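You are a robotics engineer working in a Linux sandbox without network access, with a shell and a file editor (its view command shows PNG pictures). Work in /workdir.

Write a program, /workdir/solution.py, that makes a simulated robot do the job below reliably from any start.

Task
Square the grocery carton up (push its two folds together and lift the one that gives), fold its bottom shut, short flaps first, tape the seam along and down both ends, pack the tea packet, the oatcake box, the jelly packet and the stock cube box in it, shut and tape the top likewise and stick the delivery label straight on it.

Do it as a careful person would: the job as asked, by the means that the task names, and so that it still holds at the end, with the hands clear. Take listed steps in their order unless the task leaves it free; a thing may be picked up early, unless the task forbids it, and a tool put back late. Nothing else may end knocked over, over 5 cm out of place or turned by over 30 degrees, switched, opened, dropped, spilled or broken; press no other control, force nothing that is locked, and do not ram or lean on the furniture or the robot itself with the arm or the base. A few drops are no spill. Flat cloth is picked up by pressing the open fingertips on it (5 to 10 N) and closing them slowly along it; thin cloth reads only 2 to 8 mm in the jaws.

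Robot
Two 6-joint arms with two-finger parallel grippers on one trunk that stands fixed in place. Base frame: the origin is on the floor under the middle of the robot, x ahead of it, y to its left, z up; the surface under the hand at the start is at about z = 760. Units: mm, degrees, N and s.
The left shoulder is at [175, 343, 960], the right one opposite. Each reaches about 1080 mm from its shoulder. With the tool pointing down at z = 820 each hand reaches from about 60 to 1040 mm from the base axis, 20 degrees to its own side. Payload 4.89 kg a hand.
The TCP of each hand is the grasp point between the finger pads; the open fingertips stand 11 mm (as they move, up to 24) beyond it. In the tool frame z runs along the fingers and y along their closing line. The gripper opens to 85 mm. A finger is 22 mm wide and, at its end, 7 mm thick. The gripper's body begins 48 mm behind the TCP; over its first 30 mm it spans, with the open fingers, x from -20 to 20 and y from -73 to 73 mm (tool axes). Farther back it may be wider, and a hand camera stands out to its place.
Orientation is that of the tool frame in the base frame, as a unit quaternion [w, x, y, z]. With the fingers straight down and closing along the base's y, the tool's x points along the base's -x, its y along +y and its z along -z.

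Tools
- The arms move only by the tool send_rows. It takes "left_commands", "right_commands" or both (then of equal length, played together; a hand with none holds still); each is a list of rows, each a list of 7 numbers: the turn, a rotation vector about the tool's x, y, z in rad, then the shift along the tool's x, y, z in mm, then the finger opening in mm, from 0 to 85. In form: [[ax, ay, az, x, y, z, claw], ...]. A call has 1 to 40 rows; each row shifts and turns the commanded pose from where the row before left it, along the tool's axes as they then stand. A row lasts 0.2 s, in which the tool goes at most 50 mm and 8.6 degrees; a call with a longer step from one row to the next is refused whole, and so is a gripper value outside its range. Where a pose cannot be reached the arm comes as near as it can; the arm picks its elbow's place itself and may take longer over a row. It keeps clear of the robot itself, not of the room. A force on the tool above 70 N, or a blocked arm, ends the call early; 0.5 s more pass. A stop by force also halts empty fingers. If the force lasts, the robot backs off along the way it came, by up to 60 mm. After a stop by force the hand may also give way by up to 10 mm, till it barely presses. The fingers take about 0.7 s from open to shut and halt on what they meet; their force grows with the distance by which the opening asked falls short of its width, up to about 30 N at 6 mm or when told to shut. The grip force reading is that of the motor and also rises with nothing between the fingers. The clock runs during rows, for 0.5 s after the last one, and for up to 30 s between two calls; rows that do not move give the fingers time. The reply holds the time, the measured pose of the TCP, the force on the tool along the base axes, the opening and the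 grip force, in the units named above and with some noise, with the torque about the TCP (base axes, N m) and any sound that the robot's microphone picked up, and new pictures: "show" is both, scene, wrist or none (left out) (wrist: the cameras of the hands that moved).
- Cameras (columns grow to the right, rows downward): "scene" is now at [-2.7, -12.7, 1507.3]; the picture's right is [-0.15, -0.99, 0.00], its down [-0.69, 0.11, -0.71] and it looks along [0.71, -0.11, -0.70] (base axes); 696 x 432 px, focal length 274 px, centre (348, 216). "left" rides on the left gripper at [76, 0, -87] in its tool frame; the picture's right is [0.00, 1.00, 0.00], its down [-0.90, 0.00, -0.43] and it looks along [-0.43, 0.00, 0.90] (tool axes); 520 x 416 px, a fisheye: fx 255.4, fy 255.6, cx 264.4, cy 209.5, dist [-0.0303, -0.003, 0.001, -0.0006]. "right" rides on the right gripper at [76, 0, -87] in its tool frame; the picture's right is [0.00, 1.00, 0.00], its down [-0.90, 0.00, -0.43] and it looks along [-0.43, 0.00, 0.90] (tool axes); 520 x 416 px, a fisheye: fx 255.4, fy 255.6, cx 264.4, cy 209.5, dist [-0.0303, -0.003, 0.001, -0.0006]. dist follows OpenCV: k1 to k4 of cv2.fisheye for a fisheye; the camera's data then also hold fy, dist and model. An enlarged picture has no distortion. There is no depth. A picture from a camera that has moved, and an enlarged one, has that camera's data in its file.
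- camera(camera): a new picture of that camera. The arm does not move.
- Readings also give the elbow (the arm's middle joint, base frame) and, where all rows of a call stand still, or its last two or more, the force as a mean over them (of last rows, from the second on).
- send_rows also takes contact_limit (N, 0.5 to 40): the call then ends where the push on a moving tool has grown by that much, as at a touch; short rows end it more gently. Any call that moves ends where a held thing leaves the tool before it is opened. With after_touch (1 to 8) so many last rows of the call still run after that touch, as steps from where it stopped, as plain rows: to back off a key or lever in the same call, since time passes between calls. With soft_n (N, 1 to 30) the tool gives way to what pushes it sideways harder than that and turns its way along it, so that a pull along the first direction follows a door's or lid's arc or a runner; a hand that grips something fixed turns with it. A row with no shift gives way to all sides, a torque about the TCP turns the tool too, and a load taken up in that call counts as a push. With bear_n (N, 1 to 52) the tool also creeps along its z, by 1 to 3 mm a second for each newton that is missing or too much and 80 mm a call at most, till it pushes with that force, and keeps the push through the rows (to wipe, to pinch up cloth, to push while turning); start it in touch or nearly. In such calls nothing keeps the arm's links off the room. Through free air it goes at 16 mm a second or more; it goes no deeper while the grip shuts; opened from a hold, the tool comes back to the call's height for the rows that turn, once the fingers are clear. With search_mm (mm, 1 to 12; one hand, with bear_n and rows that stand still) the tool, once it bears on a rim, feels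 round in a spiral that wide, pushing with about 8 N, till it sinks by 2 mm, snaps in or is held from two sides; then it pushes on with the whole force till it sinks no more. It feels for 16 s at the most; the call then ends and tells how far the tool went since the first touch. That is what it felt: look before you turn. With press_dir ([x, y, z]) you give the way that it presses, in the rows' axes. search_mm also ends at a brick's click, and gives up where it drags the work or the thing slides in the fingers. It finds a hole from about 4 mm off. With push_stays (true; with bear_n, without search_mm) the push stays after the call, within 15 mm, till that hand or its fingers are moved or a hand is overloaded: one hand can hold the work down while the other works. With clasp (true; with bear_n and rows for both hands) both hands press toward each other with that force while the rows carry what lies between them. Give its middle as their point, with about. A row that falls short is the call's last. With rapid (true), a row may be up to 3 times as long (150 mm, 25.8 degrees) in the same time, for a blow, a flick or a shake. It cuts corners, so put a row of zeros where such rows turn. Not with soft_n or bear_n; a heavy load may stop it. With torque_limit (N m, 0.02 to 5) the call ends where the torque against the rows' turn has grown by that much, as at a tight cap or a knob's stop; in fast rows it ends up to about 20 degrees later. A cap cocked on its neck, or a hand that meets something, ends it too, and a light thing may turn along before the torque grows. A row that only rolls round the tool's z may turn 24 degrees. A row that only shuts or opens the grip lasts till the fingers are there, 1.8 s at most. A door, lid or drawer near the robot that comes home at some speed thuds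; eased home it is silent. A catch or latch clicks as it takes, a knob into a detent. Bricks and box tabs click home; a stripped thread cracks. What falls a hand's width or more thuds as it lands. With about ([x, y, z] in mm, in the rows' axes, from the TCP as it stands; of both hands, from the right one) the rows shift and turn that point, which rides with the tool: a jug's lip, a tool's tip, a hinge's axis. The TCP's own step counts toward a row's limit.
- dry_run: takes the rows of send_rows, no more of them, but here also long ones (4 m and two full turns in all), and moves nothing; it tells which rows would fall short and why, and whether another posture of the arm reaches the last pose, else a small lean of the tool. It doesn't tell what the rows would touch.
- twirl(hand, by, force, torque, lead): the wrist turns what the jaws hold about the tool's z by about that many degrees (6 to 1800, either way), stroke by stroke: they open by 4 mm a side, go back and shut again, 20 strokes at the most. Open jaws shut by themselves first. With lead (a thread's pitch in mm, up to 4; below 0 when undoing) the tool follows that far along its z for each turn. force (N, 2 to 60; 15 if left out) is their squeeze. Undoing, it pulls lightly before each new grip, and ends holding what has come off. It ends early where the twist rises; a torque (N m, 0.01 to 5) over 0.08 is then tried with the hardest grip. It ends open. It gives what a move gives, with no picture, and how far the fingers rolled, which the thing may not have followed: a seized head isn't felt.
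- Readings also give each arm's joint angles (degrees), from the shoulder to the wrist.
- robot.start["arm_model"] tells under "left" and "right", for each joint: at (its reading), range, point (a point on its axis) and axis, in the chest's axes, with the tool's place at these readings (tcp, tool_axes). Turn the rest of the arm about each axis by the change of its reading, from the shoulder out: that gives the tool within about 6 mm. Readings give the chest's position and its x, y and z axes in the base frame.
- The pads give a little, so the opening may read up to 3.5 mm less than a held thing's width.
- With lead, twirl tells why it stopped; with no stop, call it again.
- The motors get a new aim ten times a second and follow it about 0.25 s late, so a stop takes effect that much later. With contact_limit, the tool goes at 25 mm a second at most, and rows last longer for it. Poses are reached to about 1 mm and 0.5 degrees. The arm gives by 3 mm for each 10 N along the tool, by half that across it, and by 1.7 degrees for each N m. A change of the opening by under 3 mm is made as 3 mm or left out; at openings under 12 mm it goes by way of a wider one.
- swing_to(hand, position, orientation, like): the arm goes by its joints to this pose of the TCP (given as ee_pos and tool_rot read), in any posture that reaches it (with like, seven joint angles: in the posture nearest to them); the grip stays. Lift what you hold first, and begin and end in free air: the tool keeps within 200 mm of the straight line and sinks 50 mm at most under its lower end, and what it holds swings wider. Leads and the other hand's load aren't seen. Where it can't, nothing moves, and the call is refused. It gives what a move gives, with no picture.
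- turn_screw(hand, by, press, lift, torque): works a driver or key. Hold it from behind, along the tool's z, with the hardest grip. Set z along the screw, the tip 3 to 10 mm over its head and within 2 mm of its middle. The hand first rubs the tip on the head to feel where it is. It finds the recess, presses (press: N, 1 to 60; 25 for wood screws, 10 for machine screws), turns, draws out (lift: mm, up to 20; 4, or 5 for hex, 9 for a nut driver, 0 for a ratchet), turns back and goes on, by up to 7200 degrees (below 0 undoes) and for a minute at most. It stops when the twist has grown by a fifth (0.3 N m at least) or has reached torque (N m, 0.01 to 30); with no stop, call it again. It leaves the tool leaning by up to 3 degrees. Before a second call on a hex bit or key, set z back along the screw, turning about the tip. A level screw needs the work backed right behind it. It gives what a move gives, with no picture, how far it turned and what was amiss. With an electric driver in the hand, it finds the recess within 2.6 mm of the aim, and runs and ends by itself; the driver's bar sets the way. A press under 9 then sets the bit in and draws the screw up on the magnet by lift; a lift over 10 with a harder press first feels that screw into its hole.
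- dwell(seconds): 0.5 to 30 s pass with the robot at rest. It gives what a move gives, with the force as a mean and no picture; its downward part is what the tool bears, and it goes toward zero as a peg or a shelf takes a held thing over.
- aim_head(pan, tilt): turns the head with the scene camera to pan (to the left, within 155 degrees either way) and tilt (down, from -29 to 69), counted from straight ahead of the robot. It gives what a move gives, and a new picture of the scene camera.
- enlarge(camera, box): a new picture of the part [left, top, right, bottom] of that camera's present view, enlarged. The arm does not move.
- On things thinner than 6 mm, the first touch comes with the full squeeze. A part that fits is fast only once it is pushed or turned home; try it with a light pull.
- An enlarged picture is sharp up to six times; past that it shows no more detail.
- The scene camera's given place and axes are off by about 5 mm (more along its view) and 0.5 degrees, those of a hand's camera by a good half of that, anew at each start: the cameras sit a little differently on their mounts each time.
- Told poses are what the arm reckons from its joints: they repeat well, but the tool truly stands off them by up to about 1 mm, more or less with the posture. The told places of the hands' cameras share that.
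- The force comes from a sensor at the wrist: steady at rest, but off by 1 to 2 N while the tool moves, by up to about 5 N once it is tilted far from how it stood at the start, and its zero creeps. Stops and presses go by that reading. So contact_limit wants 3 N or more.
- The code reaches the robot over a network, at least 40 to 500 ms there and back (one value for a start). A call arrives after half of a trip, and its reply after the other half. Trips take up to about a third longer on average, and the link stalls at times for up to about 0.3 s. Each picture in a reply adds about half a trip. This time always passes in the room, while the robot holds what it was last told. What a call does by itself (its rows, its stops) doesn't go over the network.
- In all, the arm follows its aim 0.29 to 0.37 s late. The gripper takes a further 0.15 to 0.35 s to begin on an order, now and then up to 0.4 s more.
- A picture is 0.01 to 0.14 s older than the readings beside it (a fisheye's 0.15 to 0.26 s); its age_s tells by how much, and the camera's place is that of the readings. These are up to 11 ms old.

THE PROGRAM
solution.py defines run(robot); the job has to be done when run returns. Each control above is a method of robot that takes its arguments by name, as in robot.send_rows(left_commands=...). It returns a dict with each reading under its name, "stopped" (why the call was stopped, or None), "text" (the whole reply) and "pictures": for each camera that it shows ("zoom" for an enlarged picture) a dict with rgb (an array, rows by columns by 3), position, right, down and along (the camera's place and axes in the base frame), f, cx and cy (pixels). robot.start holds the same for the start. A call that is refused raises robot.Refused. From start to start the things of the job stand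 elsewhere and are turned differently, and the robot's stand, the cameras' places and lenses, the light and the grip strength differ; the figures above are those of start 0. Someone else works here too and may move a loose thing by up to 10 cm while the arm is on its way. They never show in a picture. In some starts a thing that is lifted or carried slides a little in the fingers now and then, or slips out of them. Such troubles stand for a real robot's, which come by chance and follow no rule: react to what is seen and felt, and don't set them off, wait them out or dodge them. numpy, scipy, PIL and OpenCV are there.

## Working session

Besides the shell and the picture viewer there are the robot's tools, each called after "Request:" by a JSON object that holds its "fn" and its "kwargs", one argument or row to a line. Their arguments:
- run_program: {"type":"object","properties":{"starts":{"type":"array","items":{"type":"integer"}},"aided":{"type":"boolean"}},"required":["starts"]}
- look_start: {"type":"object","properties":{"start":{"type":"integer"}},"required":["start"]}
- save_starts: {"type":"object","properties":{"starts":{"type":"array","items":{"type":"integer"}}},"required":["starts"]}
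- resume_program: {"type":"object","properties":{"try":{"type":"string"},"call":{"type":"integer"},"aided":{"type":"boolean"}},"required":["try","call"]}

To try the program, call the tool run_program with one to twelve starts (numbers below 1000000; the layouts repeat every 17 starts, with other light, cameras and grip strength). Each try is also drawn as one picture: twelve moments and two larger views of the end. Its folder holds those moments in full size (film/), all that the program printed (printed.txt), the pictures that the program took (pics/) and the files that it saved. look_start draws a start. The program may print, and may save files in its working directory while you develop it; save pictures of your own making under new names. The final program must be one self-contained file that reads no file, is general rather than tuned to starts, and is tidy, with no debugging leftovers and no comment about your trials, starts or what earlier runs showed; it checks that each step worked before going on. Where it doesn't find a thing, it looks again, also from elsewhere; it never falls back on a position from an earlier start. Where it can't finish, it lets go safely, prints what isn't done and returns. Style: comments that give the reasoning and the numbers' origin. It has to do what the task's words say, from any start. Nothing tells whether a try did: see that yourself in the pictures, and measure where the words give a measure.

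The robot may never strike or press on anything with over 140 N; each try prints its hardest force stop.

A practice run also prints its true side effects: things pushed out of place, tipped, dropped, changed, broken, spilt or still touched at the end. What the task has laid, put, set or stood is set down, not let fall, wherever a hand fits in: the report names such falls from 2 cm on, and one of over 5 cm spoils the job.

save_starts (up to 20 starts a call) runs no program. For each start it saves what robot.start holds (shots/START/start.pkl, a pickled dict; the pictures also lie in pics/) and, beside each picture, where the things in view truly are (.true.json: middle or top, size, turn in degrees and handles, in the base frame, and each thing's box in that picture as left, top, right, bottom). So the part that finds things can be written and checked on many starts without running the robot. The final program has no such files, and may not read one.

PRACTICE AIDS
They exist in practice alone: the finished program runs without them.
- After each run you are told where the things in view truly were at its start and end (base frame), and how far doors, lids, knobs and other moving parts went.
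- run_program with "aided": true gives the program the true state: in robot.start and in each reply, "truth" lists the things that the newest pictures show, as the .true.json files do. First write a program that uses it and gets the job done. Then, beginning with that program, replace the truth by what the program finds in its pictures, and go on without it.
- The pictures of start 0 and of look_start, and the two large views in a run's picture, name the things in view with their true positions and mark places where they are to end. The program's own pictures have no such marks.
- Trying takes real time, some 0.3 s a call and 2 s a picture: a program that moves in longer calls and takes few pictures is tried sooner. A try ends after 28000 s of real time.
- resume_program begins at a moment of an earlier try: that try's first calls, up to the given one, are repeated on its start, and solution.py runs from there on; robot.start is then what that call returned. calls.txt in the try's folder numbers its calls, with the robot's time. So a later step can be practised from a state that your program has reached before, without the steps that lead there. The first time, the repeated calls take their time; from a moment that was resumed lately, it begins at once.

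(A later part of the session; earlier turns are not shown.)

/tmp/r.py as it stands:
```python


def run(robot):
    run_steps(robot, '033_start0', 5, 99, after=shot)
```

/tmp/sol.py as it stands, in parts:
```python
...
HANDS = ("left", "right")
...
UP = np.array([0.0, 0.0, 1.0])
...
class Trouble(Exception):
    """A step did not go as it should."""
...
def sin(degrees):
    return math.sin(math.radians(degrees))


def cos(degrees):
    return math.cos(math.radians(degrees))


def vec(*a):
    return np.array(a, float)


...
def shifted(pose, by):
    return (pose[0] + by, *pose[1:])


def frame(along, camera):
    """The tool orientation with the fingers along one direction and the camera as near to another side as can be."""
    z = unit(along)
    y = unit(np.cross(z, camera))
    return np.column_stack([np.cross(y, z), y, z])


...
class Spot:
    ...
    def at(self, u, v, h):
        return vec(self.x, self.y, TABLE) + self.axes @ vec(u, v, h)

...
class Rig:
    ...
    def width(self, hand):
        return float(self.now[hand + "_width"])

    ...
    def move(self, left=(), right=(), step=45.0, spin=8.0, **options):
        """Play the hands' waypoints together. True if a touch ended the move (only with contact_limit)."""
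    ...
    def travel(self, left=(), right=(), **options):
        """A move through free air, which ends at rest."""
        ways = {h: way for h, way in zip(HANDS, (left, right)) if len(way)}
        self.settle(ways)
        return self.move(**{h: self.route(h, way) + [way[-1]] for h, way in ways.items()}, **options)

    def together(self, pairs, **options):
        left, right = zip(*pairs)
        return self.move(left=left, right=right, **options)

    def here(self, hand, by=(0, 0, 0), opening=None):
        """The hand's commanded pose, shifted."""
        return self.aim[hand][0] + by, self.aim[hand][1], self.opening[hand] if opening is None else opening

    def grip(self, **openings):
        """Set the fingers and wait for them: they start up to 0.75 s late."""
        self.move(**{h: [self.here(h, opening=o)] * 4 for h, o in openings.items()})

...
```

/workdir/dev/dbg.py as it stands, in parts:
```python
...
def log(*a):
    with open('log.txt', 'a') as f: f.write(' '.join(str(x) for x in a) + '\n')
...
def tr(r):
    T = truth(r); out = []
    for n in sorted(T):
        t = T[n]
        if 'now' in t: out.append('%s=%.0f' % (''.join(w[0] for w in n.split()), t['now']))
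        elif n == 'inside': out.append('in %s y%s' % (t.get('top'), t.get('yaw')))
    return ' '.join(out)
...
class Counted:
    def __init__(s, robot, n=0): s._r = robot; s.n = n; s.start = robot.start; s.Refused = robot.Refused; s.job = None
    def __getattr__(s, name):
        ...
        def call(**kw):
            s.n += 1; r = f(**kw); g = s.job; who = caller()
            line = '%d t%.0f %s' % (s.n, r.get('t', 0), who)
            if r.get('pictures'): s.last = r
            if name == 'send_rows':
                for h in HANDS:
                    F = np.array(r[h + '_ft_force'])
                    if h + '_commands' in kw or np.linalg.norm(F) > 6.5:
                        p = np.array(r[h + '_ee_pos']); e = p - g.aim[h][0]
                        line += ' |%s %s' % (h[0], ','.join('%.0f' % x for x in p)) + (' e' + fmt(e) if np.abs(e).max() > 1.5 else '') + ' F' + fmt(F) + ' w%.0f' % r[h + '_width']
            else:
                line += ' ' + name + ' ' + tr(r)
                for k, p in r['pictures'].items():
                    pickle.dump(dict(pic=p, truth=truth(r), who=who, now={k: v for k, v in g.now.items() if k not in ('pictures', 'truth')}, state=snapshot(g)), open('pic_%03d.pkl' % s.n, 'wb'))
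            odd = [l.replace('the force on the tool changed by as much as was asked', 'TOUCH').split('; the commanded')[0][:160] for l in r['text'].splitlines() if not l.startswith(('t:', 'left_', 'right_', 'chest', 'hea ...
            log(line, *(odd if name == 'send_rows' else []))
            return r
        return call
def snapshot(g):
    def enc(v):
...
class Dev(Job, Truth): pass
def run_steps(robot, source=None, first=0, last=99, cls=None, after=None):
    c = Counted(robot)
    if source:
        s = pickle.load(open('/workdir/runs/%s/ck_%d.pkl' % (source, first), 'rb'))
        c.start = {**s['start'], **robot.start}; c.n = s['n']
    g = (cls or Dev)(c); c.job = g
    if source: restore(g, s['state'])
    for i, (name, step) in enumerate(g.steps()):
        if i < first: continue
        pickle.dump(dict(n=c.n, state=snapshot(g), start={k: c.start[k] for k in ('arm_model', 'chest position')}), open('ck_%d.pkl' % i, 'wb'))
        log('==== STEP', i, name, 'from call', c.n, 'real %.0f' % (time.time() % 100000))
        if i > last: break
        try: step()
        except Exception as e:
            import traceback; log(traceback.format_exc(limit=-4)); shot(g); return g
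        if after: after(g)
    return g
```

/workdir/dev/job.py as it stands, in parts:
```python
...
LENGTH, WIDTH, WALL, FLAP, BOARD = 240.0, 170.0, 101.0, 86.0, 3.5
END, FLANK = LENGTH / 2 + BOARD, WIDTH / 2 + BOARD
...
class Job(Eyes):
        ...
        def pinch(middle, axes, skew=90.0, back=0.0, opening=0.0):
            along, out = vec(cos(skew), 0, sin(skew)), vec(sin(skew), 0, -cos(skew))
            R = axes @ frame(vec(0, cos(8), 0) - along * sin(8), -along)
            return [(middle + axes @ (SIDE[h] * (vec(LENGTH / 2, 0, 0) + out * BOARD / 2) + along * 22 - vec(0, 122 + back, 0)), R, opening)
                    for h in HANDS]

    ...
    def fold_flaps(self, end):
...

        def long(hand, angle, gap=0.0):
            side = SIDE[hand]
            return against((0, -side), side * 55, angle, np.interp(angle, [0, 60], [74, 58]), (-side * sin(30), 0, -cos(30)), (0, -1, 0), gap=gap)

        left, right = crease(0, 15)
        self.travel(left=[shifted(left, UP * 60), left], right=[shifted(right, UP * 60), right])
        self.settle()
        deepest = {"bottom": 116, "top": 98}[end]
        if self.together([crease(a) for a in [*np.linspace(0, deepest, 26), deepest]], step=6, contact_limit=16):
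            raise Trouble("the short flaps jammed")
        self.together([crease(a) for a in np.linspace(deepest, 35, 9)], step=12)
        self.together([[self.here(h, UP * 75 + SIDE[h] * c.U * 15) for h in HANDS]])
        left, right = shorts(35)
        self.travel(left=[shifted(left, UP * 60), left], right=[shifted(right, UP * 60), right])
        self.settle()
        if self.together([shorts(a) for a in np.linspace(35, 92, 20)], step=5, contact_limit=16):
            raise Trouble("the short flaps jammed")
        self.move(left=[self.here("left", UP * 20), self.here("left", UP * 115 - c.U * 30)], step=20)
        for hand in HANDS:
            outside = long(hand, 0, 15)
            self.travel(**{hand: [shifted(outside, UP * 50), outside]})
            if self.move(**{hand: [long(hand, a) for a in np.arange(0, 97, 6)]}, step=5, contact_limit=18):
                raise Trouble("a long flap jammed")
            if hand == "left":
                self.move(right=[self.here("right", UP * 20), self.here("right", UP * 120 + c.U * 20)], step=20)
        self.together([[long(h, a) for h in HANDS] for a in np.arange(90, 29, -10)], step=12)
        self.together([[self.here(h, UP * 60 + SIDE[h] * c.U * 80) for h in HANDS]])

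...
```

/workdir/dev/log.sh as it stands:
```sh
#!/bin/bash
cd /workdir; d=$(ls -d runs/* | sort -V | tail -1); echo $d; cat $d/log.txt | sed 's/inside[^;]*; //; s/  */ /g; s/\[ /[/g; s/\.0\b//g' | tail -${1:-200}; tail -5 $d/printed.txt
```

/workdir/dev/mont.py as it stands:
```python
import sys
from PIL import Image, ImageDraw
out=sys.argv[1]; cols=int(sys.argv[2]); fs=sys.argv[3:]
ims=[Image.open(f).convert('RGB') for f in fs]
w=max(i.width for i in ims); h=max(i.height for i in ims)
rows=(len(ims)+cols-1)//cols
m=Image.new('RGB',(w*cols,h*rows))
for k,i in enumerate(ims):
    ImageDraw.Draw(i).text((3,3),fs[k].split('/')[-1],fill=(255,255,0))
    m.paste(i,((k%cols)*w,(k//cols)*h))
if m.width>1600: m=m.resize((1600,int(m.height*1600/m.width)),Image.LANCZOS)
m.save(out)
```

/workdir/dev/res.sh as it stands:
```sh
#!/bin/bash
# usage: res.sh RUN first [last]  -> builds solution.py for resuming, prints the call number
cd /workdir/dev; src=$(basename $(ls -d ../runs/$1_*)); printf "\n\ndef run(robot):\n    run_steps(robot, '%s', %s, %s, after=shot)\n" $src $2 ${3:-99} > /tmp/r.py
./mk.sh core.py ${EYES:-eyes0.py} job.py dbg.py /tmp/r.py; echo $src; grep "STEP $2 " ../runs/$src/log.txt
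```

```bash
cd /workdir; cat dev/old/e9.py | head -60; for r in 018 021 022; do echo == $r; cut -c1-230 runs/${r}_start0/log.txt | head -40; done
```

```text
def run(robot):
    g, s = resume(robot, '020_start0', 'a'); g.settle()
    U = turn(UP, -86.5) @ vec(1, 0, 0); V = np.cross(UP, U); c = vec(726.5, -74, 0); top = 946.5
    P = lambda u, v, z: c + U * u + V * v + UP * z
    both(g, [[(g.aim[h][0] + UP * 100, g.aim[h][1], 0) for h in HANDS]])
    def Lf(th, gap=0, d=70, lean=30):
        out = []
        for k in (-1, 1):
            R = frame(-UP * cd(lean) - k * U * sd(lean), x=-V); o = k * V
            e = UP * cd(th) - o * sd(th); n = o * cd(th) + UP * sd(th)
            p = c + o * 86.75 + UP * top + e * d + n * (1.75 + gap)
            tip = p + o * 11 + R[:, 1] * 7 * np.sign(R[2, 1])
            out.append((tip - R[:, 2] * tip_reach(0), R, 0))
        return out
    l, r = Lf(0, 15)
    both(g, [[(l[0] + UP * 70, l[1], 0), (r[0] + UP * 70, r[1], 0)], Lf(0, 15)]); st(g); shot(g, (270, 130, 390, 230))
    prev = 0
    for mx in (45, 75, 90, 96, 104):
        stop = both(g, [Lf(t) for t in np.linspace(prev, mx, 6)], step=5, contact_limit=14); st(g, 'max%d' % mx); shot(g, (270, 130, 390, 230)); prev = mx
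        if stop and mx < 80: return
        if stop: prev = 88; break
    both(g, [Lf(t) for t in np.linspace(prev, 30, 10)], step=12); st(g, 'back'); shot(g, (270, 130, 390, 230))
    both(g, [[(g.aim[h][0] + UP * 60 + k * U * 60, g.aim[h][1], 0) for k, h in zip((-1, 1), HANDS)]])
    ck(g, 'a')
    TG = np.diag([1., -1, -1]); grip = vec(-178, 38, 5)
    def hand(o, RG, op=0): return (o + RG @ grip, RG @ TG, op)
    p, R = hand(vec(899.5, -450, 789), turn(UP, -1))[:2]
    def H(z, u=-85, op=66, lean=25):
        R = frame(-UP * cd(lean) + U * sd(lean), x=-U)
        return (P(u, 0, z) - R[:, 0] * 11 - R[:, 2] * tip_reach(op), R, op)
    g.move(right=[(vec(680, -400, 1100), turn(UP, -85) @ DOWN, 50), (p + UP * 150, R, 50), (p + UP * 40, R, 50)], left=[H(1060)]); st(g)
    g.move(right=[(p, R, 50)], step=10, contact_limit=8)
    g.move(right=[(p, R, 0)]); g.move(right=[(p, R, 0)] * 3); st(g, 'grip')
    g.move(right=[(p + UP * 30, R)], step=10)
    g.move(left=[H(1010), H(960)], step=10); st(g, 'hold'); shot(g, (270, 130, 390, 230))
    for z in (950, 945, 940, 936):
        g.move(left=[H(z)] * 3, step=4); st(g, 'hold%d' % z, ['left']); shot(g, (270, 130, 390, 230))
        if g.force('left')[2] > 27: break
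    def G(u, z, h):
        a = -UP * cd(h) + U * sd(h); cc = -V
        return hand(P(u, 0, z), np.column_stack([a, np.cross(cc, a), cc]))
    g.move(right=[(vec(640, -430, 1100), R), (vec(640, -430, 1120), turn(UP, 90) @ R), G(200, 950, -45), G(150, 890, -45), G(150, 890, -45)]); st(g, 'ready'); print(joints(g, 'right'))
    shot(g, (250, 100, 450, 250), ['gun'])
    ck(g, 'b')
== 018
standing [727. -71. 941.] -87.0 bbf=0.0 btf=1.2 bw=93.2 fbf=0.0 lbf=-0.5 ltf=0.0 lw=86.8 rbf=0.8 rtf=-0.0 rw=86.8
 t=150 | l [ 720.    85.5 1033.2] e[-0.6 -0.5  0.4] a0.5 F[0.2 1.  1. ] w30.4 | r [ 737.1 -233.9 1032.9] e[-0.3  0.1  0.1] a0.1 F[ 0.2 -0.2  1.6] w29.6
standing [727. -71. 941.] -87.0 bbf=0.0 btf=1.2 bw=93.2 fbf=0.0 lbf=-0.5 ltf=0.0 lw=86.8 rbf=0.8 rtf=-0.0 rw=86.8
max45 t=153 | l [ 723.6   16.6 1014.4] e[-0.7  0.6  0.9] a0.3 F[0.3 3.7 2.6] w30.4 | r [ 734.  -164.2 1014.2] e[ 0.3 -0.2  0.7] a0.2 F[-0.9 -2.8  4.2] w29.6
standing [727. -74. 941.] -87.0 bbf=0.0 btf=1.0 bw=90.2 fbf=0.0 lbf=44.0 ltf=0.0 lw=89.8 rbf=44.1 rtf=-0.0 rw=89.8
back-5 t=155 | l [ 721.1   72.  1032.5] e[-0.2 -0.1  0.2] a0.5 F[0.5 0.2 0.6] w30.4 | r [ 736.9 -219.9 1032.4] e[0.2 0.2 0.1] a0.1 F[0.2 0.3 1.4] w29.6
standing [727. -74. 941.] -87.0 bbf=0.0 btf=1.2 bw=90.3 fbf=0.0 lbf=19.6 ltf=0.0 lw=89.7 rbf=19.7 rtf=-0.0 rw=89.7
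max90 t=159 | l [724.5  -5.5 972.3] e[-0.9 -0.6  2.1] a0.3 F[0.6 2.4 5.1] w30.4 | r [ 732.9 -143.1  972.8] e[ 0.3 -0.   2.6] a0.2 F[ 0.  -1.2  5.8] w29.6
standing [727. -74. 941.] -87.0 bbf=0.0 btf=0.9 bw=90.3 fbf=0.0 lbf=87.3 ltf=0.0 lw=89.7 rbf=86.8 rtf=-0.0 rw=89.7
   truth: bbf=0; btf=1; bw=90; fbf=0; grocery  [640.0, -78.0, 896.0] y-87.0 t90; inside [727.0, -74.0, 941.0] y-87.0 tNone; lbf=87; ltf=0; lw=90; rbf=87; rtf=-0; rw=90
back15 t=162 | l [ 722.3   47.6 1031.1] e[-0.3 -0.2  0.3] a0.5 F[0.5 0.6 1.1] w30.4 | r [ 735.9 -195.7 1030.9] e[0.5 0.1 0.1] a0.1 F[-0.6  0.3  1. ] w29.6
standing [727. -74. 941.] -87.0 bbf=0.0 btf=1.0 bw=90.3 fbf=0.0 lbf=43.9 ltf=0.0 lw=89.7 rbf=43.7 rtf=-0.0 rw=89.7
max110 t=166 | l [724.6  -4.1 955.6] e[-0.7 -1.5  1.9] a0.4 F[0.1 0.3 5.5] w30.4 | r [ 732.9 -145.1  954.7] e[0.2 0.3 1. ] a0.1 F[-0.1  0.1  5.8] w29.6
standing [727. -73. 941.] -87.0 bbf=0.0 btf=0.8 bw=90.6 fbf=0.0 lbf=106.9 ltf=0.0 lw=89.4 rbf=108.1 rtf=-0.0 rw=89.4
back35 t=169 | l [ 723.2   25.1 1021.1] e[-0.6 -0.5 -0. ] a0.5 F[0.2 0.5 0.7] w30.4 | r [ 735.2 -173.1 1020.4] e[ 1.   0.5 -0.7] a0.1 F[0.1 0.3 1.1] w29.6
standing [727. -73. 941.] -87.0 bbf=0.0 btf=0.8 bw=90.7 fbf=0.0 lbf=54.9 ltf=0.0 lw=89.3 rbf=55.6 rtf=-0.0 rw=89.3
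max125 t=172 | l [723.8   1.3 943. ] e[-1.2 -1.5  0.6] a0.6 F[ 1.2 -2.1  4.2] w30.4 | r [ 733.2 -150.   943.2] e[0.2 0.8 0.8] a0.1 F[-0.4  0.9  5.4] w29.6
standing [726. -73. 941.] -87.0 bbf=0.0 btf=0.8 bw=90.9 fbf=0.0 lbf=123.1 ltf=0.0 lw=89.1 rbf=122.9 rtf=-0.0 rw=89.1
back50 t=175 | l [ 723.5   10.8 1008.5] e[-1.  -1.  -0.6] a0.4 F[-0.1 -0.1  0.5] w30.4 | r [ 733.6 -159.6 1008.1] e[ 0.1  0.2 -1. ] a0.1 F[-0.1  0.   1. ] w29.6
standing [726. -73. 941.] -87.0 bbf=0.0 btf=0.9 bw=90.8 fbf=0.0 lbf=63.9 ltf=0.0 lw=89.2 rbf=64.1 rtf=-0.0 rw=89.2
max135 t=178 | l [723.9   5.9 936.7] e[-0.8 -2.   1. ] a0.6 F[-0.4 -2.2  3.5] w30.4 | r [ 733.7 -154.9  936.4] e[0.4 1.  0.7] a0.1 F[0.8 1.4 5.7] w29.6
standing [726. -73. 941.] -87.0 bbf=0.0 btf=0.9 bw=91.0 fbf=0.0 lbf=132.4 ltf=0.0 lw=89.0 rbf=132.9 rtf=-0.0 rw=89.0
back60 t=180 | l [724.2   4.1 998.6] e[-0.7 -0.5 -0.7] a0.5 F[0.6 0.5 0.5] w30.4 | r [ 733.4 -151.9  998.4] e[ 0.3  0.7 -0.9] a0.1 F[-0.1 -0.4  1.3] w29.6
standing [726. -73. 941.] -87.0 bbf=0.0 btf=0.9 bw=91.0 fbf=0.0 lbf=70.1 ltf=0.0 lw=89.0 rbf=70.5 rtf=-0.0 rw=89.0
CHECKPOINT a 109
== 021
 t=183 | l [722.6   2.8 938.3] e[ 0.2 -0.5  1.4] a0.3 F[-0.1 -0.6  4.3] w30.4 | r [ 730.8 -151.2  938.6] e[0.2 0.1 1.7] a0.3 F[-0.2  2.8  3.7] w29.6
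   truth: bbf=0; bw=91; fbf=0; ftf=1; grocery  [640.0, -77.0, 896.0] y-86.0 t90; lbf=72; ltf=0; lw=89; rbf=72; rtf=-0; rw=89
 t=188 | l [722.6   2.2 938.5] e[ 0.2 -1.1  1.6] a0.2 F[ 1.2 -2.5  3.1] w30.8 | r [ 730.8 -151.4  938.8] e[ 0.2 -0.1  1.9] a0.2 F[-0.3  2.1  3.8] w29.6
   truth: bbf=0; bw=91; fbf=0; ftf=1; grocery  [640.0, -78.0, 896.0] y-86.0 t90; lbf=74; ltf=0; lw=89; rbf=74; rtf=-0; rw=89
 t=193 | l [722.6   2.  938.8] e[ 0.2 -1.3  1.9] a0.2 F[ 0.  -1.8  3.8] w30.4 | r [ 730.8 -150.3  938.8] e[0.2 1.  1.9] a0.1 F[0.9 2.7 3. ] w29.6
   truth: bbf=0; bw=91; fbf=0; ftf=1; grocery  [640.0, -78.0, 896.0] y-86.0 t90; lbf=74; ltf=0; lw=89; rbf=75; rtf=-0; rw=89
 t=198 | l [722.6   2.3 938.7] e[ 0.2 -1.   1.8] a0.2 F[ 1.4 -2.2  2.9] w30.4 | r [ 731.  -150.5  939. ] e[0.4 0.8 2.1] a0.3 F[0.  2.2 3. ] w29.6
dwell t=218 | l [722.6   2.3 938.7] e[ 0.2 -1.   1.8] a0.2 F[ 1.3 -1.8  2.9] w30.4 | r [ 731.  -150.5  939. ] e[0.4 0.8 2.1] a0.3 F[0.  1.9 3.2] w29.6
dwell t=239 | l [722.6   2.3 938.7] e[ 0.2 -1.   1.8] a0.2 F[ 1.3 -1.9  2.7] w30.4 | r [ 731.  -150.5  939. ] e[0.4 0.8 2.1] a0.3 F[-0.3  1.7  3. ] w29.6
   truth: bbf=0; bw=91; fbf=0; ftf=1; grocery  [640.0, -78.0, 896.0] y-86.0 t90; lbf=76; ltf=0; lw=89; rbf=77; rtf=-0; rw=89
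   truth: bbf=0; bw=91; fbf=0; ftf=1; grocery  [640.0, -78.0, 896.0] y-86.0 t90; lbf=76; ltf=0; lw=89; rbf=77; rtf=-0; rw=89
== 022
 t=198 | l [ 611.8  -75.3 1041.5] e[-0.1 -0.2  0.7] a0.3 F[0.6 0.7 2.3] w0.0 | r [ 840.5  -72.1 1042.1] e[-0.6  0.8  1.3] a0.4 F[-0.4  0.4  2.3] w0.0
   truth: bbf=0; bw=91; fbf=0; ftf=1; grocery  [640.0, -78.0, 896.0] y-86.0 t90; lbf=96; ltf=0; lw=89; rbf=96; rw=89
max45 t=202 | l [ 676.2  -71.2 1023. ] e[-0.5 -0.1  1.5] a0.4 F[-4.3  1.5  5.5] w0.0 | r [ 777.3  -77.2 1023.8] e[ 1.  -0.3  2.3] a0.5 F[ 4.5 -1.2  5.3] w0.0
   truth: bbf=41; bw=92; fbf=42; ftf=1; grocery  [640.0, -80.0, 896.0] y-84.0 t90; lbf=96; ltf=0; lw=88; rbf=96; rtf=-0; rw=88
max75 t=205 | l [696.3 -69.3 993.8] e[0.7 0.6 3.2] a0.2 F[-0.1  0.8  6.1] w0.0 | r [757.3 -78.3 992.9] e[-0.1 -0.2  2.3] a0.4 F[ 0.  -0.5  6.7] w0.0
   truth: bbf=71; bw=92; fbf=71; ftf=0; grocery  [640.0, -80.0, 896.0] y-84.0 t90; inside [727.0, -71.0, 941.0] y-84.0 tNone; lbf=96; lw=88; rbf=96; rtf=-0; rw=88
max90 t=207 | l [699.8 -69.1 975.6] e[1.4 0.7 3.1] a0.4 F[2.3 1.4 6.5] w0.0 | r [753.5 -78.1 974.5] e[-1.1  0.1  2. ] a0.5 F[-1.8 -0.9  6.2] w0.0
   truth: bbf=86; bw=92; fbf=86; ftf=1; grocery  [640.0, -80.0, 896.0] y-84.0 t90; inside [726.0, -71.0, 941.0] y-84.0 tNone; lbf=96; ltf=0; lw=88; rbf=96; rw=88
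max96 t=209 | l [700.3 -68.8 970. ] e[2.1 1.  4.8] a0.4 F[2.4 1.5 9.6] w0.0 | r [753.9 -77.9 969.7] e[-0.9  0.3  4.5] a0.4 F[-2.6 -0.7  9. ] w0.0
   truth: bbf=90; bw=92; fbf=90; ftf=1; grocery  [640.0, -80.0, 896.0] y-84.0 t90; inside [727.0, -71.0, 941.0] y-84.0 tNone; lbf=96; ltf=0; lw=88; rbf=96; rw=88
max104 t=211 | l [700.8 -68.8 970.7] e[0. 0. 0.] a0.0 F[-1.2  1.1  5.1] w0.0 | r [754.2 -78.  970.2] e[0. 0. 0.] a0.0 F[ 0.3 -1.3  5.3] w0.0 STOP stopped in row 6 (right hand): the force on the tool changed
   truth: bbf=90; bw=92; fbf=90; ftf=0; grocery  [641.0, -80.0, 896.0] y-84.0 t90; inside [727.0, -71.0, 941.0] y-84.0 tNone; lbf=96; ltf=0; lw=88; rbf=96; rw=88
back t=214 | l [ 662.4  -73.1 1030.3] e[ 0.4 -1.1 -2. ] a0.7 F[1.3 1.1 2.1] w0.0 | r [ 790.5  -75.7 1029.8] e[-0.5  0.3 -2.5] a0.8 F[-0.7 -0.2  1.9] w0.0
   truth: bbf=50; bw=92; fbf=50; ftf=1; grocery  [639.0, -80.0, 896.0] y-84.0 t90; lbf=96; ltf=0; lw=88; rbf=96; rtf=-0; rw=88
CHECKPOINT a 138
 t=221 | l [ 722.     6.2 1078.7] e[ 0.5 -1.9 -1.4] a0.9 F[0.4 0.7 1.3] w66.3 | r [ 718.7 -409.7  834. ] e[-3.5 -0.8  0. ] a0.6 F[ 0.  -0.2  0.3] w50.0
grip t=227 | l [ 722.1    6.2 1078.5] e[ 0.6 -1.9 -1.6] a0.9 F[0.4 0.5 1.3] w66.3 | r [ 718.5 -410.5  794.4] e[-3.7 -1.6  0.4] a0.6 F[-0.2 -0.4 -0.1] w22.0
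hold t=231 | l [721.7   6.6 982. ] e[ 0.2 -1.5  1.9] a0.7 F[1.1 0.1 8.7] w67.3 | r [ 718.3 -410.   823.9] e[-3.9 -1.1 -0.1] a0.5 F[-0.2 -0.3 -3.9] w22.0
   truth: bbf=75; bw=92; fbf=76; grocery  [640.0, -80.0, 896.0] y-84.0 t90; inside [726.0, -71.0, 941.0] y-84.0 tNone; lbf=96; ltf=0; lw=88; rbf=96
hold950 t=233 | l [721.4   7.7 972.7] e[-0.1 -0.4  2.6] a0.7 F[0.2 2.5 9.6] w65.9
   truth: bbf=85; bw=92; fbf=85; grocery  [640.0, -80.0, 896.0] y-84.0 t90; inside [726.0, -71.0, 941.0] y-84.0 tNone; lbf=96; ltf=0; lw=88; rbf=96
hold945 t=234 | l [721.9   7.8 968.1] e[ 0.4 -0.3  3. ] a0.7 F[-0.1  3.3 11.8] w66.3
   truth: bbf=90; bw=92; fbf=90; grocery  [640.0, -80.0, 896.0] y-84.0 t90; inside [726.0, -71.0, 941.0] y-84.0 tNone; lbf=96; ltf=0; lw=88; rbf=96
hold940 t=237 | l [721.9   7.5 967.5] e[ 0.4 -0.6  7.4] a0.9 F[ 0.7  2.5 19.3] w67.6
   truth: bbf=90; bw=92; fbf=90; grocery  [640.0, -80.0, 896.0] y-84.0 t90; inside [726.0, -71.0, 941.0] y-84.0 tNone; lbf=96; ltf=0; lw=88; rbf=96
hold936 t=239 | l [722.    7.6 967.3] e[ 0.5 -0.5 11.2] a0.6 F[-0.4  0.2 26. ] w68.0
   truth: bbf=90; bw=92; fbf=90; grocery  [640.0, -79.0, 896.0] y-84.0 t90; inside [726.0, -71.0, 941.0] y-84.0 tNone; lbf=96; ltf=0; lw=88; rbf=96
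ready t=246 | l [722.4   7.6 967.3] e[ 0.9 -0.5 11.2] a0.7 F[-0.4  1.8 26.2] w68.0 | r [ 736.9 -375.9  989.9] e[-3.1  0.6  0.9] a0.7 F[-1.4 -2.2 -3.8] w22.0
[-13.7  44.1   0.  118.2 251.9  73.3  44.7]
   truth: bbf=90; bw=92; fbf=90; ftf=0; grocery  [641.0, -79.0, 896.0] y-84.0 t90; inside [727.0, -71.0, 941.0] y-84.0 tNone; lbf=96; ltf=0; lw=88; red tape [742.0, -360.0, 950.0] y93.0 t90; rbf=96
CHECKPOINT b 155
```

```bash
cd /workdir/dev; python3 - <<'E'
s=open('job.py').read()
a=s.index('        self.move(left=[self.here("left", UP * 20), self.here("left", UP * 115 - c.U * 30)], step=20)')
b=s.index('        self.together([[long(h, a) for h in HANDS] for a in np.arange(90, 29, -10)], step=12)')
new='''        self.move(left=[self.here("left", UP * 20), self.here("left", UP * 115 - c.U * 50)], step=20)
        self.travel(left=[shifted(pinch(0, 60, 36), UP * 30), pinch(0, 60, 36)])
        self.move(left=[pinch(0, 0, 36)], step=10)
        self.grip(left=0)
        if not 1.5 < self.width("left") < 6:
            raise Trouble("the long flap is not between the fingers")
        self.move(left=[pinch(a) for a in range(0, 57, 4)])
        self.move(right=[self.here("right", UP * 20), self.here("right", UP * 120 + c.U * 20)], step=20)

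        def press_down(hand, since):
            outside = long(hand, since, 15)
            self.travel(**{hand: [shifted(outside, UP * 50), outside]})
            if self.move(**{hand: [long(hand, a) for a in np.linspace(since, 97, 17)]}, step=5, contact_limit=18):
                raise Trouble("a long flap jammed")

        press_down("right", 0)
        self.move(left=[pinch(a) for a in range(56, 24, -4)])
        self.grip(left=30)
        self.move(left=[pinch(27, 60, 30), shifted(pinch(27, 60, 30), UP * 70)], step=20)
        press_down("left", 24)
'''
s=s[:a]+new+s[b:]
s=s.replace('''        def long(hand, angle, gap=0.0):''','''        def pinch(angle, back=0.0, opening=0.0):
            up = vec(0, -sin(angle), cos(angle))
            R = c.axes @ frame(vec(cos(25), 0, 0) - up * sin(25), -up)
            return c.at(*(vec(-106 - back, FLANK - BOARD / 2, rim) + up * 62)), R, opening

        def long(hand, angle, gap=0.0):''')
s=s.replace('''        deepest = {"bottom": 116, "top": 98}[end]
''','''        deepest = 98
''')
open('job.py','w').write(s)
E
python3 fake.py 0 7 10| grep -v "open_tube\|gun"; ./res.sh 033 5 5
```

```text
0 calls 248 rows 3465 work (696.2, -38.1, 28.0 deg)
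7 calls 241 rows 3382 work (743.9, -54.2, 28.0 deg)
10 calls 248 rows 3474 work (688.5, -8.8, 28.0 deg)
fold_flaps:573<<module>:107                arms                   22 knuckle-knuckle [0, 7, 10]
pack:690<<module>:107                      left elbow             25  [7]
touch:264<pack:691                         left elbow             25  [7]
pack:695<<module>:107                      left elbow             27  [7]
tape:676<<module>:107                      arms                   22 knuckle-handle [10]
033_start0
==== STEP 5 fold the bottom flaps from call 66 real 35845
```

```bash
cd /workdir/dev; python3 - <<'E'
s=open('dbg.py').read()
s=s.replace('''            log(line, *(odd if name == 'send_rows' else []))
''','''            log(line, *(odd if name == 'send_rows' else []))
            if name == 'send_rows' and s.peek and s.peek(who):
                s.n += 1; q = s._r.enlarge(camera='scene', box=list(s.box)); log('   ', s.n, 'peek', tr(q))
''').replace("s.job = None","s.job = None; s.peek = None; s.box = (270, 120, 420, 240)")
s=s.replace("cls=None, after=None):\n    c = Counted(robot)","cls=None, after=None, peek=None):\n    c = Counted(robot); c.peek = peek and (lambda who: re.search(peek, who))")
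open('dbg.py','w').write(s)
s=open('res.sh').read()
s=s.replace("after=shot)\\n\" $src $2 ${3:-99}","after=shot, peek='%s')\\n\" $src $2 ${3:-99} \"$4\"")
open('res.sh','w').write(s)
E
./res.sh 033 5 6 'fold_flaps|^tape'; tail -3 ../solution.py
```

```text
033_start0
==== STEP 5 fold the bottom flaps from call 66 real 35845

def run(robot):
    run_steps(robot, '033_start0', 5, 6, after=shot, peek='fold_flaps|^tape')
```

Request:
{"fn": "resume_program", "kwargs": {
  "try": "033_start0",
  "call": 66,
  "aided": true
}}

```text
start 0: the program ran to its end; ended at 389 s after 109 calls; force stops 0; side effects: none; picture: runs/035_start0/film.png
truly, at the start (base frame, mm): tea packet middle [640.0, 247.0, 784.0], turned -88.0 degrees; grocery carton inside top [706.0, 19.0, 848.0], turned -96.0 degrees; oatcake box middle [719.0, 247.0, 784.0], turned -92.0 degrees; jelly packet middle [798.0, 246.0, 778.0], turned -89.0 degrees; stock cube box middle [877.0, 245.0, 777.0], turned -93.0 degrees; delivery label middle [674.0, -557.0, 835.0], turned -94.0 degrees; grocery carton right bottom flap middle [641.0, -180.0, 765.0], turned to -0.0 degrees (shut 90.0, open 0.0); grocery carton back bottom flap middle [640.0, -145.0, 772.0], turned to 0.0 degrees (shut 90.0, open 0.0); grocery carton back wall middle [734.0, -154.0, 772.0], turned to 178.0 degrees (shut 90.0, open 0.0); red tape gun middle [758.0, -397.0, 789.0], turned -1.0 degrees; grocery carton back top flap middle [827.0, -163.0, 772.0], turned to 0.0 degrees (shut 90.0, open 0.0); label feeder middle [700.0, -559.0, 797.0], turned -94.0 degrees; grocery carton front bottom flap middle [657.0, 24.0, 762.0], turned to 0.0 degrees (shut 90.0, open 0.0); grocery carton left bottom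 flap middle [664.0, 59.0, 769.0], turned to 0.0 degrees (shut 90.0, open 0.0); grocery carton left wall middle [754.0, 50.0, 769.0], turned to 2.0 degrees (shut 90.0, open 0.0)
truly, at the end (base frame, mm): grocery carton middle [624.0, -79.0, 896.0], turned -60.0 degrees; tea packet middle [640.0, 250.0, 784.0], turned -89.0 degrees; grocery carton inside top [699.0, -35.0, 941.0], turned -60.0 degrees; oatcake box middle [719.0, 249.0, 784.0], turned -93.0 degrees; jelly packet middle [798.0, 248.0, 778.0], turned -90.0 degrees; stock cube box middle [877.0, 246.0, 777.0], turned -94.0 degrees; delivery label middle [674.0, -557.0, 835.0], turned -94.0 degrees; red tape gun middle [761.0, -397.0, 789.0], turned -1.0 degrees; label feeder middle [700.0, -559.0, 797.0], turned -94.0 degrees; grocery carton right wall middle [761.0, -142.0, 896.0], turned to 88.5 degrees (shut 90.0, open 0.0); grocery carton right bottom flap middle [740.0, -105.0, 943.0], turned to 89.9 degrees (shut 90.0, open 0.0); grocery carton right top flap middle [761.0, -142.0, 807.0], turned to 0.0 degrees (shut 90.0, open 0.0); grocery carton front bottom flap middle [661.0, -57.0, 947.0], turned to 90.2 degrees (shut 90.0, open 0.0); grocery carton back bottom flap middle [739.0, -17.0, 947.0], turned to 90.2 degrees (shut 90.0, open 0.0); grocery carton front top flap middle [624.0, -79.0, 803.0], turned to -0.1 degrees (shut 90.0, open 0.0); grocery carton left wall middle [639.0, 68.0, 896.0], turned to 88.5 degrees (shut 90.0, open 0.0)
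truly, parts that move: grocery carton right bottom flap turns from 90 (shut) to 0 (open) degrees: -0 at the start, -0.2 to 96 on the way, 89.9 at the end; grocery carton back bottom flap turns from 90 (shut) to 0 (open) degrees: 0 at the start, -8.8 to 90.3 on the way, 90.2 at the end; grocery carton back wall turns from 90 (shut) to 0 (open) degrees: 178 at the start, 90.2 to 178 on the way, 91.5 at the end; grocery carton back top flap turns from 90 (shut) to 0 (open) degrees: 0 at the start, 0 to 2.7 on the way, 1.9 at the end; grocery carton front bottom flap turns from 90 (shut) to 0 (open) degrees: 0 at the start, 0 to 90.3 on the way, 90.2 at the end; grocery carton left bottom flap turns from 90 (shut) to 0 (open) degrees: 0 at the start, -0.1 to 96.9 on the way, 89.9 at the end; grocery carton left wall turns from 90 (shut) to 0 (open) degrees: 2 at the start, 2 to 89.8 on the way, 88.5 at the end; grocery carton right wall turns from 90 (shut) to 0 (open) degrees: 89.1 at the start, 87.7 to 89.8 on the way, 88.5 at the end
```

```bash
cd /workdir/dev; ./log.sh
```

```text
runs/035_start0
==== STEP 5 fold the bottom flaps from call 66 real 36872
67 t183 rest:349<find_box:302 |l 559,400,1100 F-0.8,0.2,0.2 w85 |r 561,-400,1101 F0.1,0,0.4 w85
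68 t188 view:281<find_box:303 |l 633,-72,1124 F-0.2,-0.4,0.4 w85
69 t0 view:282<find_box:303 camera bbf=0 bw=91 fbf=0 ftf=0 in [696, -38, 941] y-61 lbf=-0 ltf=0 lw=89 rbf=-0 rw=89
70 t193 fold_flaps:563 |l 621,98,1027 F0.5,0,1.3 w60 |r 771,-174,1027 F0.1,0,1.1 w60
 71 peek bbf=0 bw=91 fbf=0 in [696, -38, 941] y-61 lbf=-0 ltf=0 lw=89 rbf=-0 rtf=0 rw=89
72 t200 fold_flaps:566 |l 665,16,959 F0.9,2.2,5.5 w61 |r 726,-92,959 F0.8,-1.3,4.9 w61
 73 peek bbf=0 bw=90 fbf=0 in [697, -39, 941] y-61 lbf=97 ltf=0 lw=90 rbf=96 rtf=0 rw=90
74 t202 fold_flaps:568 |l 649,47,1019 F0.7,0.4,1.3 w60 |r 743,-122,1019 F-0.1,0.4,0.8 w60
 75 peek bbf=0 bw=90 fbf=0 in [697, -39, 941] y-61 lbf=50 ltf=0 lw=90 rbf=49 rtf=0 rw=90
76 t204 fold_flaps:569 |l 642,60,1094 F0.9,0,1 w60 |r 751,-136,1094 F0.1,0,0.8 w60
 77 peek bbf=0 bw=90 fbf=0 in [697, -39, 941] y-61 lbf=50 ltf=0 lw=90 rbf=49 rtf=0 rw=90
78 t208 fold_flaps:571 |l 686,72,1021 F0.9,0.2,1.6 w0 |r 676,-96,1012 F0.5,0.3,-0.2 w85
 79 peek bbf=0 bw=90 fbf=0 ftf=1 in [697, -39, 941] y-61 lbf=50 ltf=0 lw=90 rbf=49 rw=90
80 t214 fold_flaps:573 |l 702,43,969 e-0.4,-0.1,2.7 F-0.8,0.3,7.2 w0 |r 656,-61,957 e0.1,-0.4,2.4 F1.4,-1.9,3.5 w85
 81 peek bbf=-9 bw=92 fbf=0 ftf=0 in [701, -30, 941] y-61 lbf=92 ltf=0 lw=88 rbf=89 rw=88
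82 t216 fold_flaps:575 |l 678,87,1082 F0.9,-0.2,1.2 w0
 83 peek bbf=-1 bw=92 fbf=0 ftf=1 in [703, -29, 941] y-63 lbf=90 lw=88 rbf=90 rtf=0 rw=88
84 t220 fold_flaps:576 |l 691,149,1008 F0.7,-0.1,4.2 w36
 85 peek bbf=-1 bw=92 fbf=0 ftf=1 in [703, -29, 941] y-63 lbf=90 lw=88 rbf=90 rtf=0 rw=88
86 t222 fold_flaps:577 |l 720,97,1007 F0.6,-0.1,3.6 w36
 87 peek bbf=-1 bw=92 fbf=0 ftf=1 in [703, -29, 941] y-63 lbf=90 lw=88 rbf=90 rtf=0 rw=88
88 t224 grip:259<fold_flaps:578 |l 721,98,1008 F1.5,2.9,4.3 w4
 89 peek bbf=0 bw=92 fbf=0 ftf=1 in [696, -34, 941] y-60 lbf=90 ltf=0 lw=88 rbf=90 rw=88
90 t227 fold_flaps:581 |l 676,72,982 F1.1,1.5,5.5 w4
 91 peek bbf=55 bw=92 fbf=0 ftf=2 in [695, -35, 941] y-60 lbf=90 ltf=0 lw=88 rbf=90 rw=88
92 t229 fold_flaps:582 |l 676,71,982 F0.8,-1,7.2 w4 |r 665,-77,1075 F0.4,0.1,-0.6 w85
 93 peek bbf=55 btf=0 bw=92 fbf=0 in [694, -36, 941] y-61 lbf=86 ltf=0 lw=88 rbf=89 rw=88
94 t233 press_down:586<fold_flaps:590 |l 676,71,982 F0.6,-1.7,7.1 w4 |r 629,-152,1041 F0.4,0.4,1.4 w0
 95 peek bbf=55 btf=0 bw=92 fbf=0 in [694, -37, 941] y-61 lbf=86 ltf=0 lw=88 rbf=89 rw=88
96 t240 press_down:587<fold_flaps:590 |l 677,72,982 F1.9,0.5,6.4 w4 |r 704,-110,970 e0.1,0.5,3.6 F-1.7,-1.8,8.4 w0
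 97 peek bbf=56 bw=91 fbf=90 in [698, -38, 941] y-60 lbf=90 ltf=0 lw=89 rbf=90 rtf=0 rw=89
98 t243 fold_flaps:591 |l 695,81,1001 F1.9,0.8,3.1 w4 |r 704,-110,970 e0.2,0.7,3.6 F-1.7,-1.5,8.4 w0
 99 peek bbf=28 bw=92 fbf=90 ftf=1 in [697, -37, 941] y-60 lbf=90 lw=88 rbf=90 rtf=0 rw=88
100 t245 grip:259<fold_flaps:592 |l 695,81,1001 F0.2,-0.7,3.5 w30 |r 704,-110,970 e0.5,0.9,3.6 F-0.3,-0.2,8.4 w0
 101 peek bbf=28 bw=92 fbf=90 ftf=1 in [698, -37, 941] y-60 lbf=90 lw=88 rbf=90 rtf=0 rw=88
102 t247 fold_flaps:593 |l 667,134,1072 F1.1,-0.7,3.6 w30 |r 704,-110,970 e0.6,0.9,3.6 F0.5,0.1,7.9 w0
 103 peek bbf=28 bw=92 fbf=90 ftf=1 in [698, -37, 941] y-60 lbf=90 lw=88 rbf=90 rtf=0 rw=88
104 t252 press_down:586<fold_flaps:594 |l 738,62,1041 F0.8,-0.1,2.5 w0 |r 704,-109,970 e0.7,1.1,3.4 F0.1,0.2,8.2 w0
 105 peek bbf=28 bw=92 fbf=90 ftf=1 in [698, -37, 941] y-60 lbf=90 lw=88 rbf=90 rtf=0 rw=88
106 t259 press_down:587<fold_flaps:594 |l 688,34,971 e-0.1,-0.2,3.9 F1.7,0.8,8.1 w0 |r 704,-110,970 e0.2,0.8,3.4 F-1.5,-0.8,8.3 w0
 107 peek bbf=90 bw=92 fbf=90 in [697, -37, 941] y-60 lbf=90 ltf=0 lw=88 rbf=90 rtf=0 rw=88
108 t262 fold_flaps:595 |l 720,52,1031 F1.3,-0.2,1.7 w0 |r 672,-128,1031 F0.2,0.3,1.4 w0
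 109 peek bbf=44 bw=92 fbf=52 ftf=1 in [697, -38, 941] y-60 lbf=89 ltf=0 lw=88 rbf=88 rw=88
110 t263 fold_flaps:596 |l 681,122,1091 F0.8,0.1,2 w0 |r 711,-198,1090 F0.1,0,1 w0
 111 peek bbf=44 bw=92 fbf=52 in [697, -38, 941] y-60 lbf=89 ltf=0 lw=88 rbf=88 rtf=0 rw=88
112 t0 shot:771 enlarge bbf=44 bw=92 fbf=52 in [697, -38, 941] y-60 lbf=89 ltf=0 lw=88 rbf=88 rtf=0 rw=88
==== STEP 6 tape the bottom from call 112 real 37014
113 t266 rest:349<find_box:302 |l 560,400,1103 e0.2,-0.5,2.3 F0.1,-0.4,0.2 w85 |r 560,-401,1100 F-0.1,-0.2,0.4 w85
114 t270 view:281<find_box:303 |l 634,-72,1067 F-0.2,-0.6,0.1 w85
115 t0 view:282<find_box:303 camera bbf=44 bw=92 fbf=52 ftf=1 in [697, -38, 941] y-60 lbf=89 ltf=0 lw=88 rbf=88 rw=88
116 t275 rest:349<tape:639 |l 561,400,1101 F0,0.3,0.3 w85
117 t281 view:281<find_gun:306 |r 666,-399,991 F-0.2,-0.5,1.1 w85
118 t0 view:282<find_gun:306 camera bbf=44 fbf=52 ftf=1 in [697, -38, 941] y-60 lw=88 rbf=88 rtf=0 rw=88
119 t284 take_gun:611<tape:640 |r 722,-416,839 F0,-0.5,0.4 w50
120 t286 take_gun:613<tape:640 |r 722,-415,795 F0.3,-0.3,0.9 w50
121 t288 grip:259<take_gun:615 |r 722,-415,795 F-1.5,0.3,1.4 w22
122 t290 take_gun:622<tape:640 |r 722,-415,824 F0.2,-0.5,-3.9 w22
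123 t292 take_gun:623<tape:640 |r 723,-416,1094 F0.3,-0.5,-4.5 w22
124 t300 tape:650 |r 828,-273,1026 F-1.6,-1.8,-2.7 w22
 125 peek bbf=44 bw=92 fbf=52 in [697, -38, 941] y-60 lbf=89 rbf=88 rtf=0 rw=88
126 t0 measure_gun:309<tape:651 camera bbf=44 bw=92 fbf=52 in [697, -38, 941] y-60 lbf=89 rbf=88 rtf=0 rw=88
gun in hand: delta 0.3 handle [-58.9 0.4 5.7]
127 t304 tape:652 |l 658,33,1035 e1.8,-0.1,1.8 F0.5,-0.1,1.5 w66
 128 peek bbf=44 bw=92 fbf=52 in [697, -38, 941] y-60 lbf=89 ltf=0 lw=88 rbf=88 rw=88
129 t308 tape:653 |l 658,34,968 e1.9,0.8,8.3 F-1,1.1,17.2 w67
 130 peek bbf=90 bw=92 fbf=90 in [699, -37, 941] y-60 lbf=90 ltf=0 lw=88 rbf=90 rw=88
131 t312 tape:655 |l 658,34,965 e2.1,0.5,5.6 F-0.5,0.4,10.8 w78 |r 819,-262,1025 F0.3,-5,-2.8 w22
 132 peek bbf=90 bw=92 fbf=90 in [698, -35, 941] y-60 lbf=90 ltf=0 lw=88 rbf=90 rw=88
133 t315 tape:656 |l 658,34,967 e1.8,1.2,8.1 F-2.1,2.9,17 w67 |r 820,-262,1078 F0,-4.3,-3.7 w22 heard: rip, rip
 134 peek bbf=90 bw=92 fbf=90 ftf=0 in [699, -35, 941] y-60 lbf=90 ltf=0 lw=88 rbf=90
135 t323 tape:658 |l 658,34,967 e1.9,1.2,8.1 F-1.5,2,16.9 w67 |r 769,-174,1140 e-0.9,1.6,0.4 F-1.6,-1.7,-2.7 w22
 136 peek bbf=90 bw=92 fbf=90 ftf=0 in [699, -35, 941] y-60 lbf=90 ltf=0 lw=88 rbf=90
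137 t325 tape:659 |l 658,34,967 e1.8,1.2,8.1 F-1.2,2.5,17 w67 |r 762,-163,1136 e-1,1.5,2 F-1.4,-2.3,3.9 w22 heard: rip
 138 peek bbf=90 bw=92 fbf=90 ftf=0 in [699, -35, 941] y-60 lbf=90 ltf=0 lw=88 rbf=90
139 t329 tape:660 |l 658,34,967 e1.8,1.1,8.1 F-1.6,2.3,16.6 w67 |r 712,-78,1136 e-1.1,0.7,2 F-0.8,-2.1,5.2 w22 heard: rip, rip, rip
 140 peek bbf=90 bw=92 fbf=90 ftf=0 in [699, -35, 941] y-60 lbf=90 ltf=0 lw=88 rbf=90
141 t331 tape:661 |l 652,42,995 e26.5,-43.2,-23.9 F0.8,-0.6,1.8 w66 stopped in row 3 (left hand): the held thing left the tool
 142 peek bbf=90 bw=92 fbf=90 ftf=0 in [699, -35, 941] y-60 lbf=90 ltf=0 lw=88 rbf=90
143 t332 tape:661 |l 626,85,1019 F0.8,-0.1,1.8 w66
 144 peek bbf=90 bw=92 fbf=90 in [699, -35, 941] y-60 lbf=90 ltf=0 lw=88 rbf=90 rw=88
145 t336 tape:664 |l 562,399,1162 e2.2,-1,1.7 F0.1,-0.2,-0.1 w85
 146 peek bbf=90 bw=92 fbf=90 ftf=0 in [699, -35, 941] y-60 lbf=90 lw=88 rbf=90 rw=88
147 t341 tape:665 |r 651,28,1136 e-0.9,0.4,1.9 F-1,-2.4,6.4 w22 heard: rip, rip, rip
 148 peek bbf=90 bw=92 fbf=90 in [698, -35, 941] y-60 lbf=90 ltf=0 lw=88 rbf=90 rw=88
149 t344 tape:666 |r 576,160,1093 F-1.3,-1.5,0.8 w22
 150 peek bbf=90 bw=92 fbf=90 ftf=0 in [699, -35, 941] y-60 lbf=90 ltf=0 lw=88 rbf=90
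151 t348 tape:667 |l 719,88,987 F0.2,1.8,2.4 w0
 152 peek bbf=90 btf=2 bw=92 fbf=90 in [699, -35, 941] y-60 lbf=90 ltf=0 lw=88 rbf=90
153 t350 tape:668 |l 720,89,972 e1.2,1.8,7.9 F-1.8,1.8,24.3 w0
 154 peek bbf=90 btf=2 bw=92 fbf=90 in [699, -35, 941] y-60 lbf=90 ltf=0 lw=88 rbf=90
155 t353 tape:670 |l 721,89,972 e1.5,1.9,7.9 F-0.9,2.1,24.2 w0 |r 564,180,1081 F-1.3,-1.4,-3.4 w22
 156 peek bbf=90 btf=3 bw=92 fbf=90 in [700, -35, 941] y-60 lbf=90 ltf=0 lw=88 rbf=90
157 t355 tape:671 |l 721,89,972 e1.5,1.9,7.9 F-0.6,2.2,24 w0 |r 565,178,1075 F-2.2,-0.9,-3 w22
 158 peek bbf=90 btf=3 bw=92 fbf=90 in [700, -35, 941] y-60 lbf=90 ltf=0 lw=88 rbf=90
159 t358 tape:672 |l 721,89,972 e1.5,1.9,7.9 F-0.4,2.2,23.8 w0 |r 565,178,1026 F-2.8,0,-2.5 w22
 160 peek bbf=90 btf=3 bw=92 fbf=90 in [700, -35, 941] y-60 lbf=90 ltf=0 lw=88 rbf=90
161 t361 tape:673 |l 721,89,972 e1.6,1.9,7.9 F0.1,1.9,23.4 w0 |r 506,280,1036 F-1.3,-2,-3 w22 heard: snap
 162 peek bbf=90 btf=3 bw=92 fbf=90 in [700, -35, 941] y-60 lbf=90 ltf=0 lw=88 rbf=90
163 t364 tape:674 |l 720,88,988 F0.1,1.4,2.6 w0 |r 544,215,1036 e0.1,0.5,-1.7 F-1.4,-1.2,-3.1 w22
 164 peek bbf=90 btf=2 bw=92 fbf=90 in [699, -35, 941] y-60 lbf=90 ltf=0 lw=88 rbf=90
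165 t368 tape:675 |l 559,399,1161 F0.1,-0.5,0.6 w85
 166 peek bbf=90 bw=92 fbf=90 ftf=-0 in [699, -35, 941] y-60 lbf=90 ltf=0 lw=88
167 t373 tape:676 |r 842,-299,1170 e1.7,-0.5,-1.2 F-1.7,-1.5,-3.1 w22
 168 peek bbf=90 bw=92 fbf=90 in [699, -35, 941] y-60 lbf=90 lw=88 rbf=90 rw=88
169 t379 return_gun:627<tape:677 |r 722,-415,1095 F0.4,-0.2,-3.9 w22
170 t0 measure_gun:309<return_gun:628 camera bbf=90 fbf=90 in [699, -35, 941] y-60 lbf=90 lw=88 rbf=90 rw=88
gun in hand: delta 0.3 handle [-59.1 -0.9 5.6]
171 t382 return_gun:629<tape:677 |r 725,-413,814 e2.4,1.9,-1 F0.3,-0.5,-3.1 w22
172 t385 touch:264<return_gun:630 |r 725,-414,795 e2.3,1.4,10.1 F0.1,0,-1.5 w22 stopped in row 13 (right hand): TOUCH
173 t387 grip:259<return_gun:633 |r 725,-414,795 F0.1,-0.5,0.2 w50
174 t389 return_gun:634<tape:677 |r 726,-413,1045 F-0.1,-0.7,0.2 w50
175 t0 shot:771 enlarge bbf=90 fbf=90 ftf=-0 in [699, -35, 941] y-60 lbf=90 lw=88 rbf=90 rw=88
==== STEP 7 turn it upright from call 175 real 37221
```

```bash
cd /workdir/runs/035_start0; ls film pics | head -40 | tr '\n' ' '; ls pics | tail -8 | tr '\n' ' '; cd /workdir; python3 dev/mont.py /tmp/m.png 3 $(ls runs/035_start0/pics/*.png | grep -i zoom | awk 'NR==11||NR==14||NR==27||NR==36||NR==38||NR==41')
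```

```text
film: 00_179s.png 01_193s.png 02_214s.png 03_227s.png 04_240s.png 05_259s.png 06_292s.png 07_308s.png 08_325s.png 09_344s.png 10_385s.png 11_389s.png  pics: 089_zoom.json 089_zoom.png 092_left.json 092_left.png 095_zoom.json 095_zoom.png 097_zoom.json 097_zoom.png 099_zoom.json 099_zoom.png 102_zoom.json 102_zoom.png 104_zoom.json 104_zoom.png 107_zoom.json 107_zoom.png 109_zoom.json 109_zoom.png 111_zoom.json 111_zoom.png 113_zoom.json 113_zoom.png 115_zoom.json 115_zoom.png 118_zoom.json 201_zoom.json 201_zoom.png 203_zoom.json 203_zoom.png 205_right.json 205_right.png 211_zoom.json 211_zoom.png 
```

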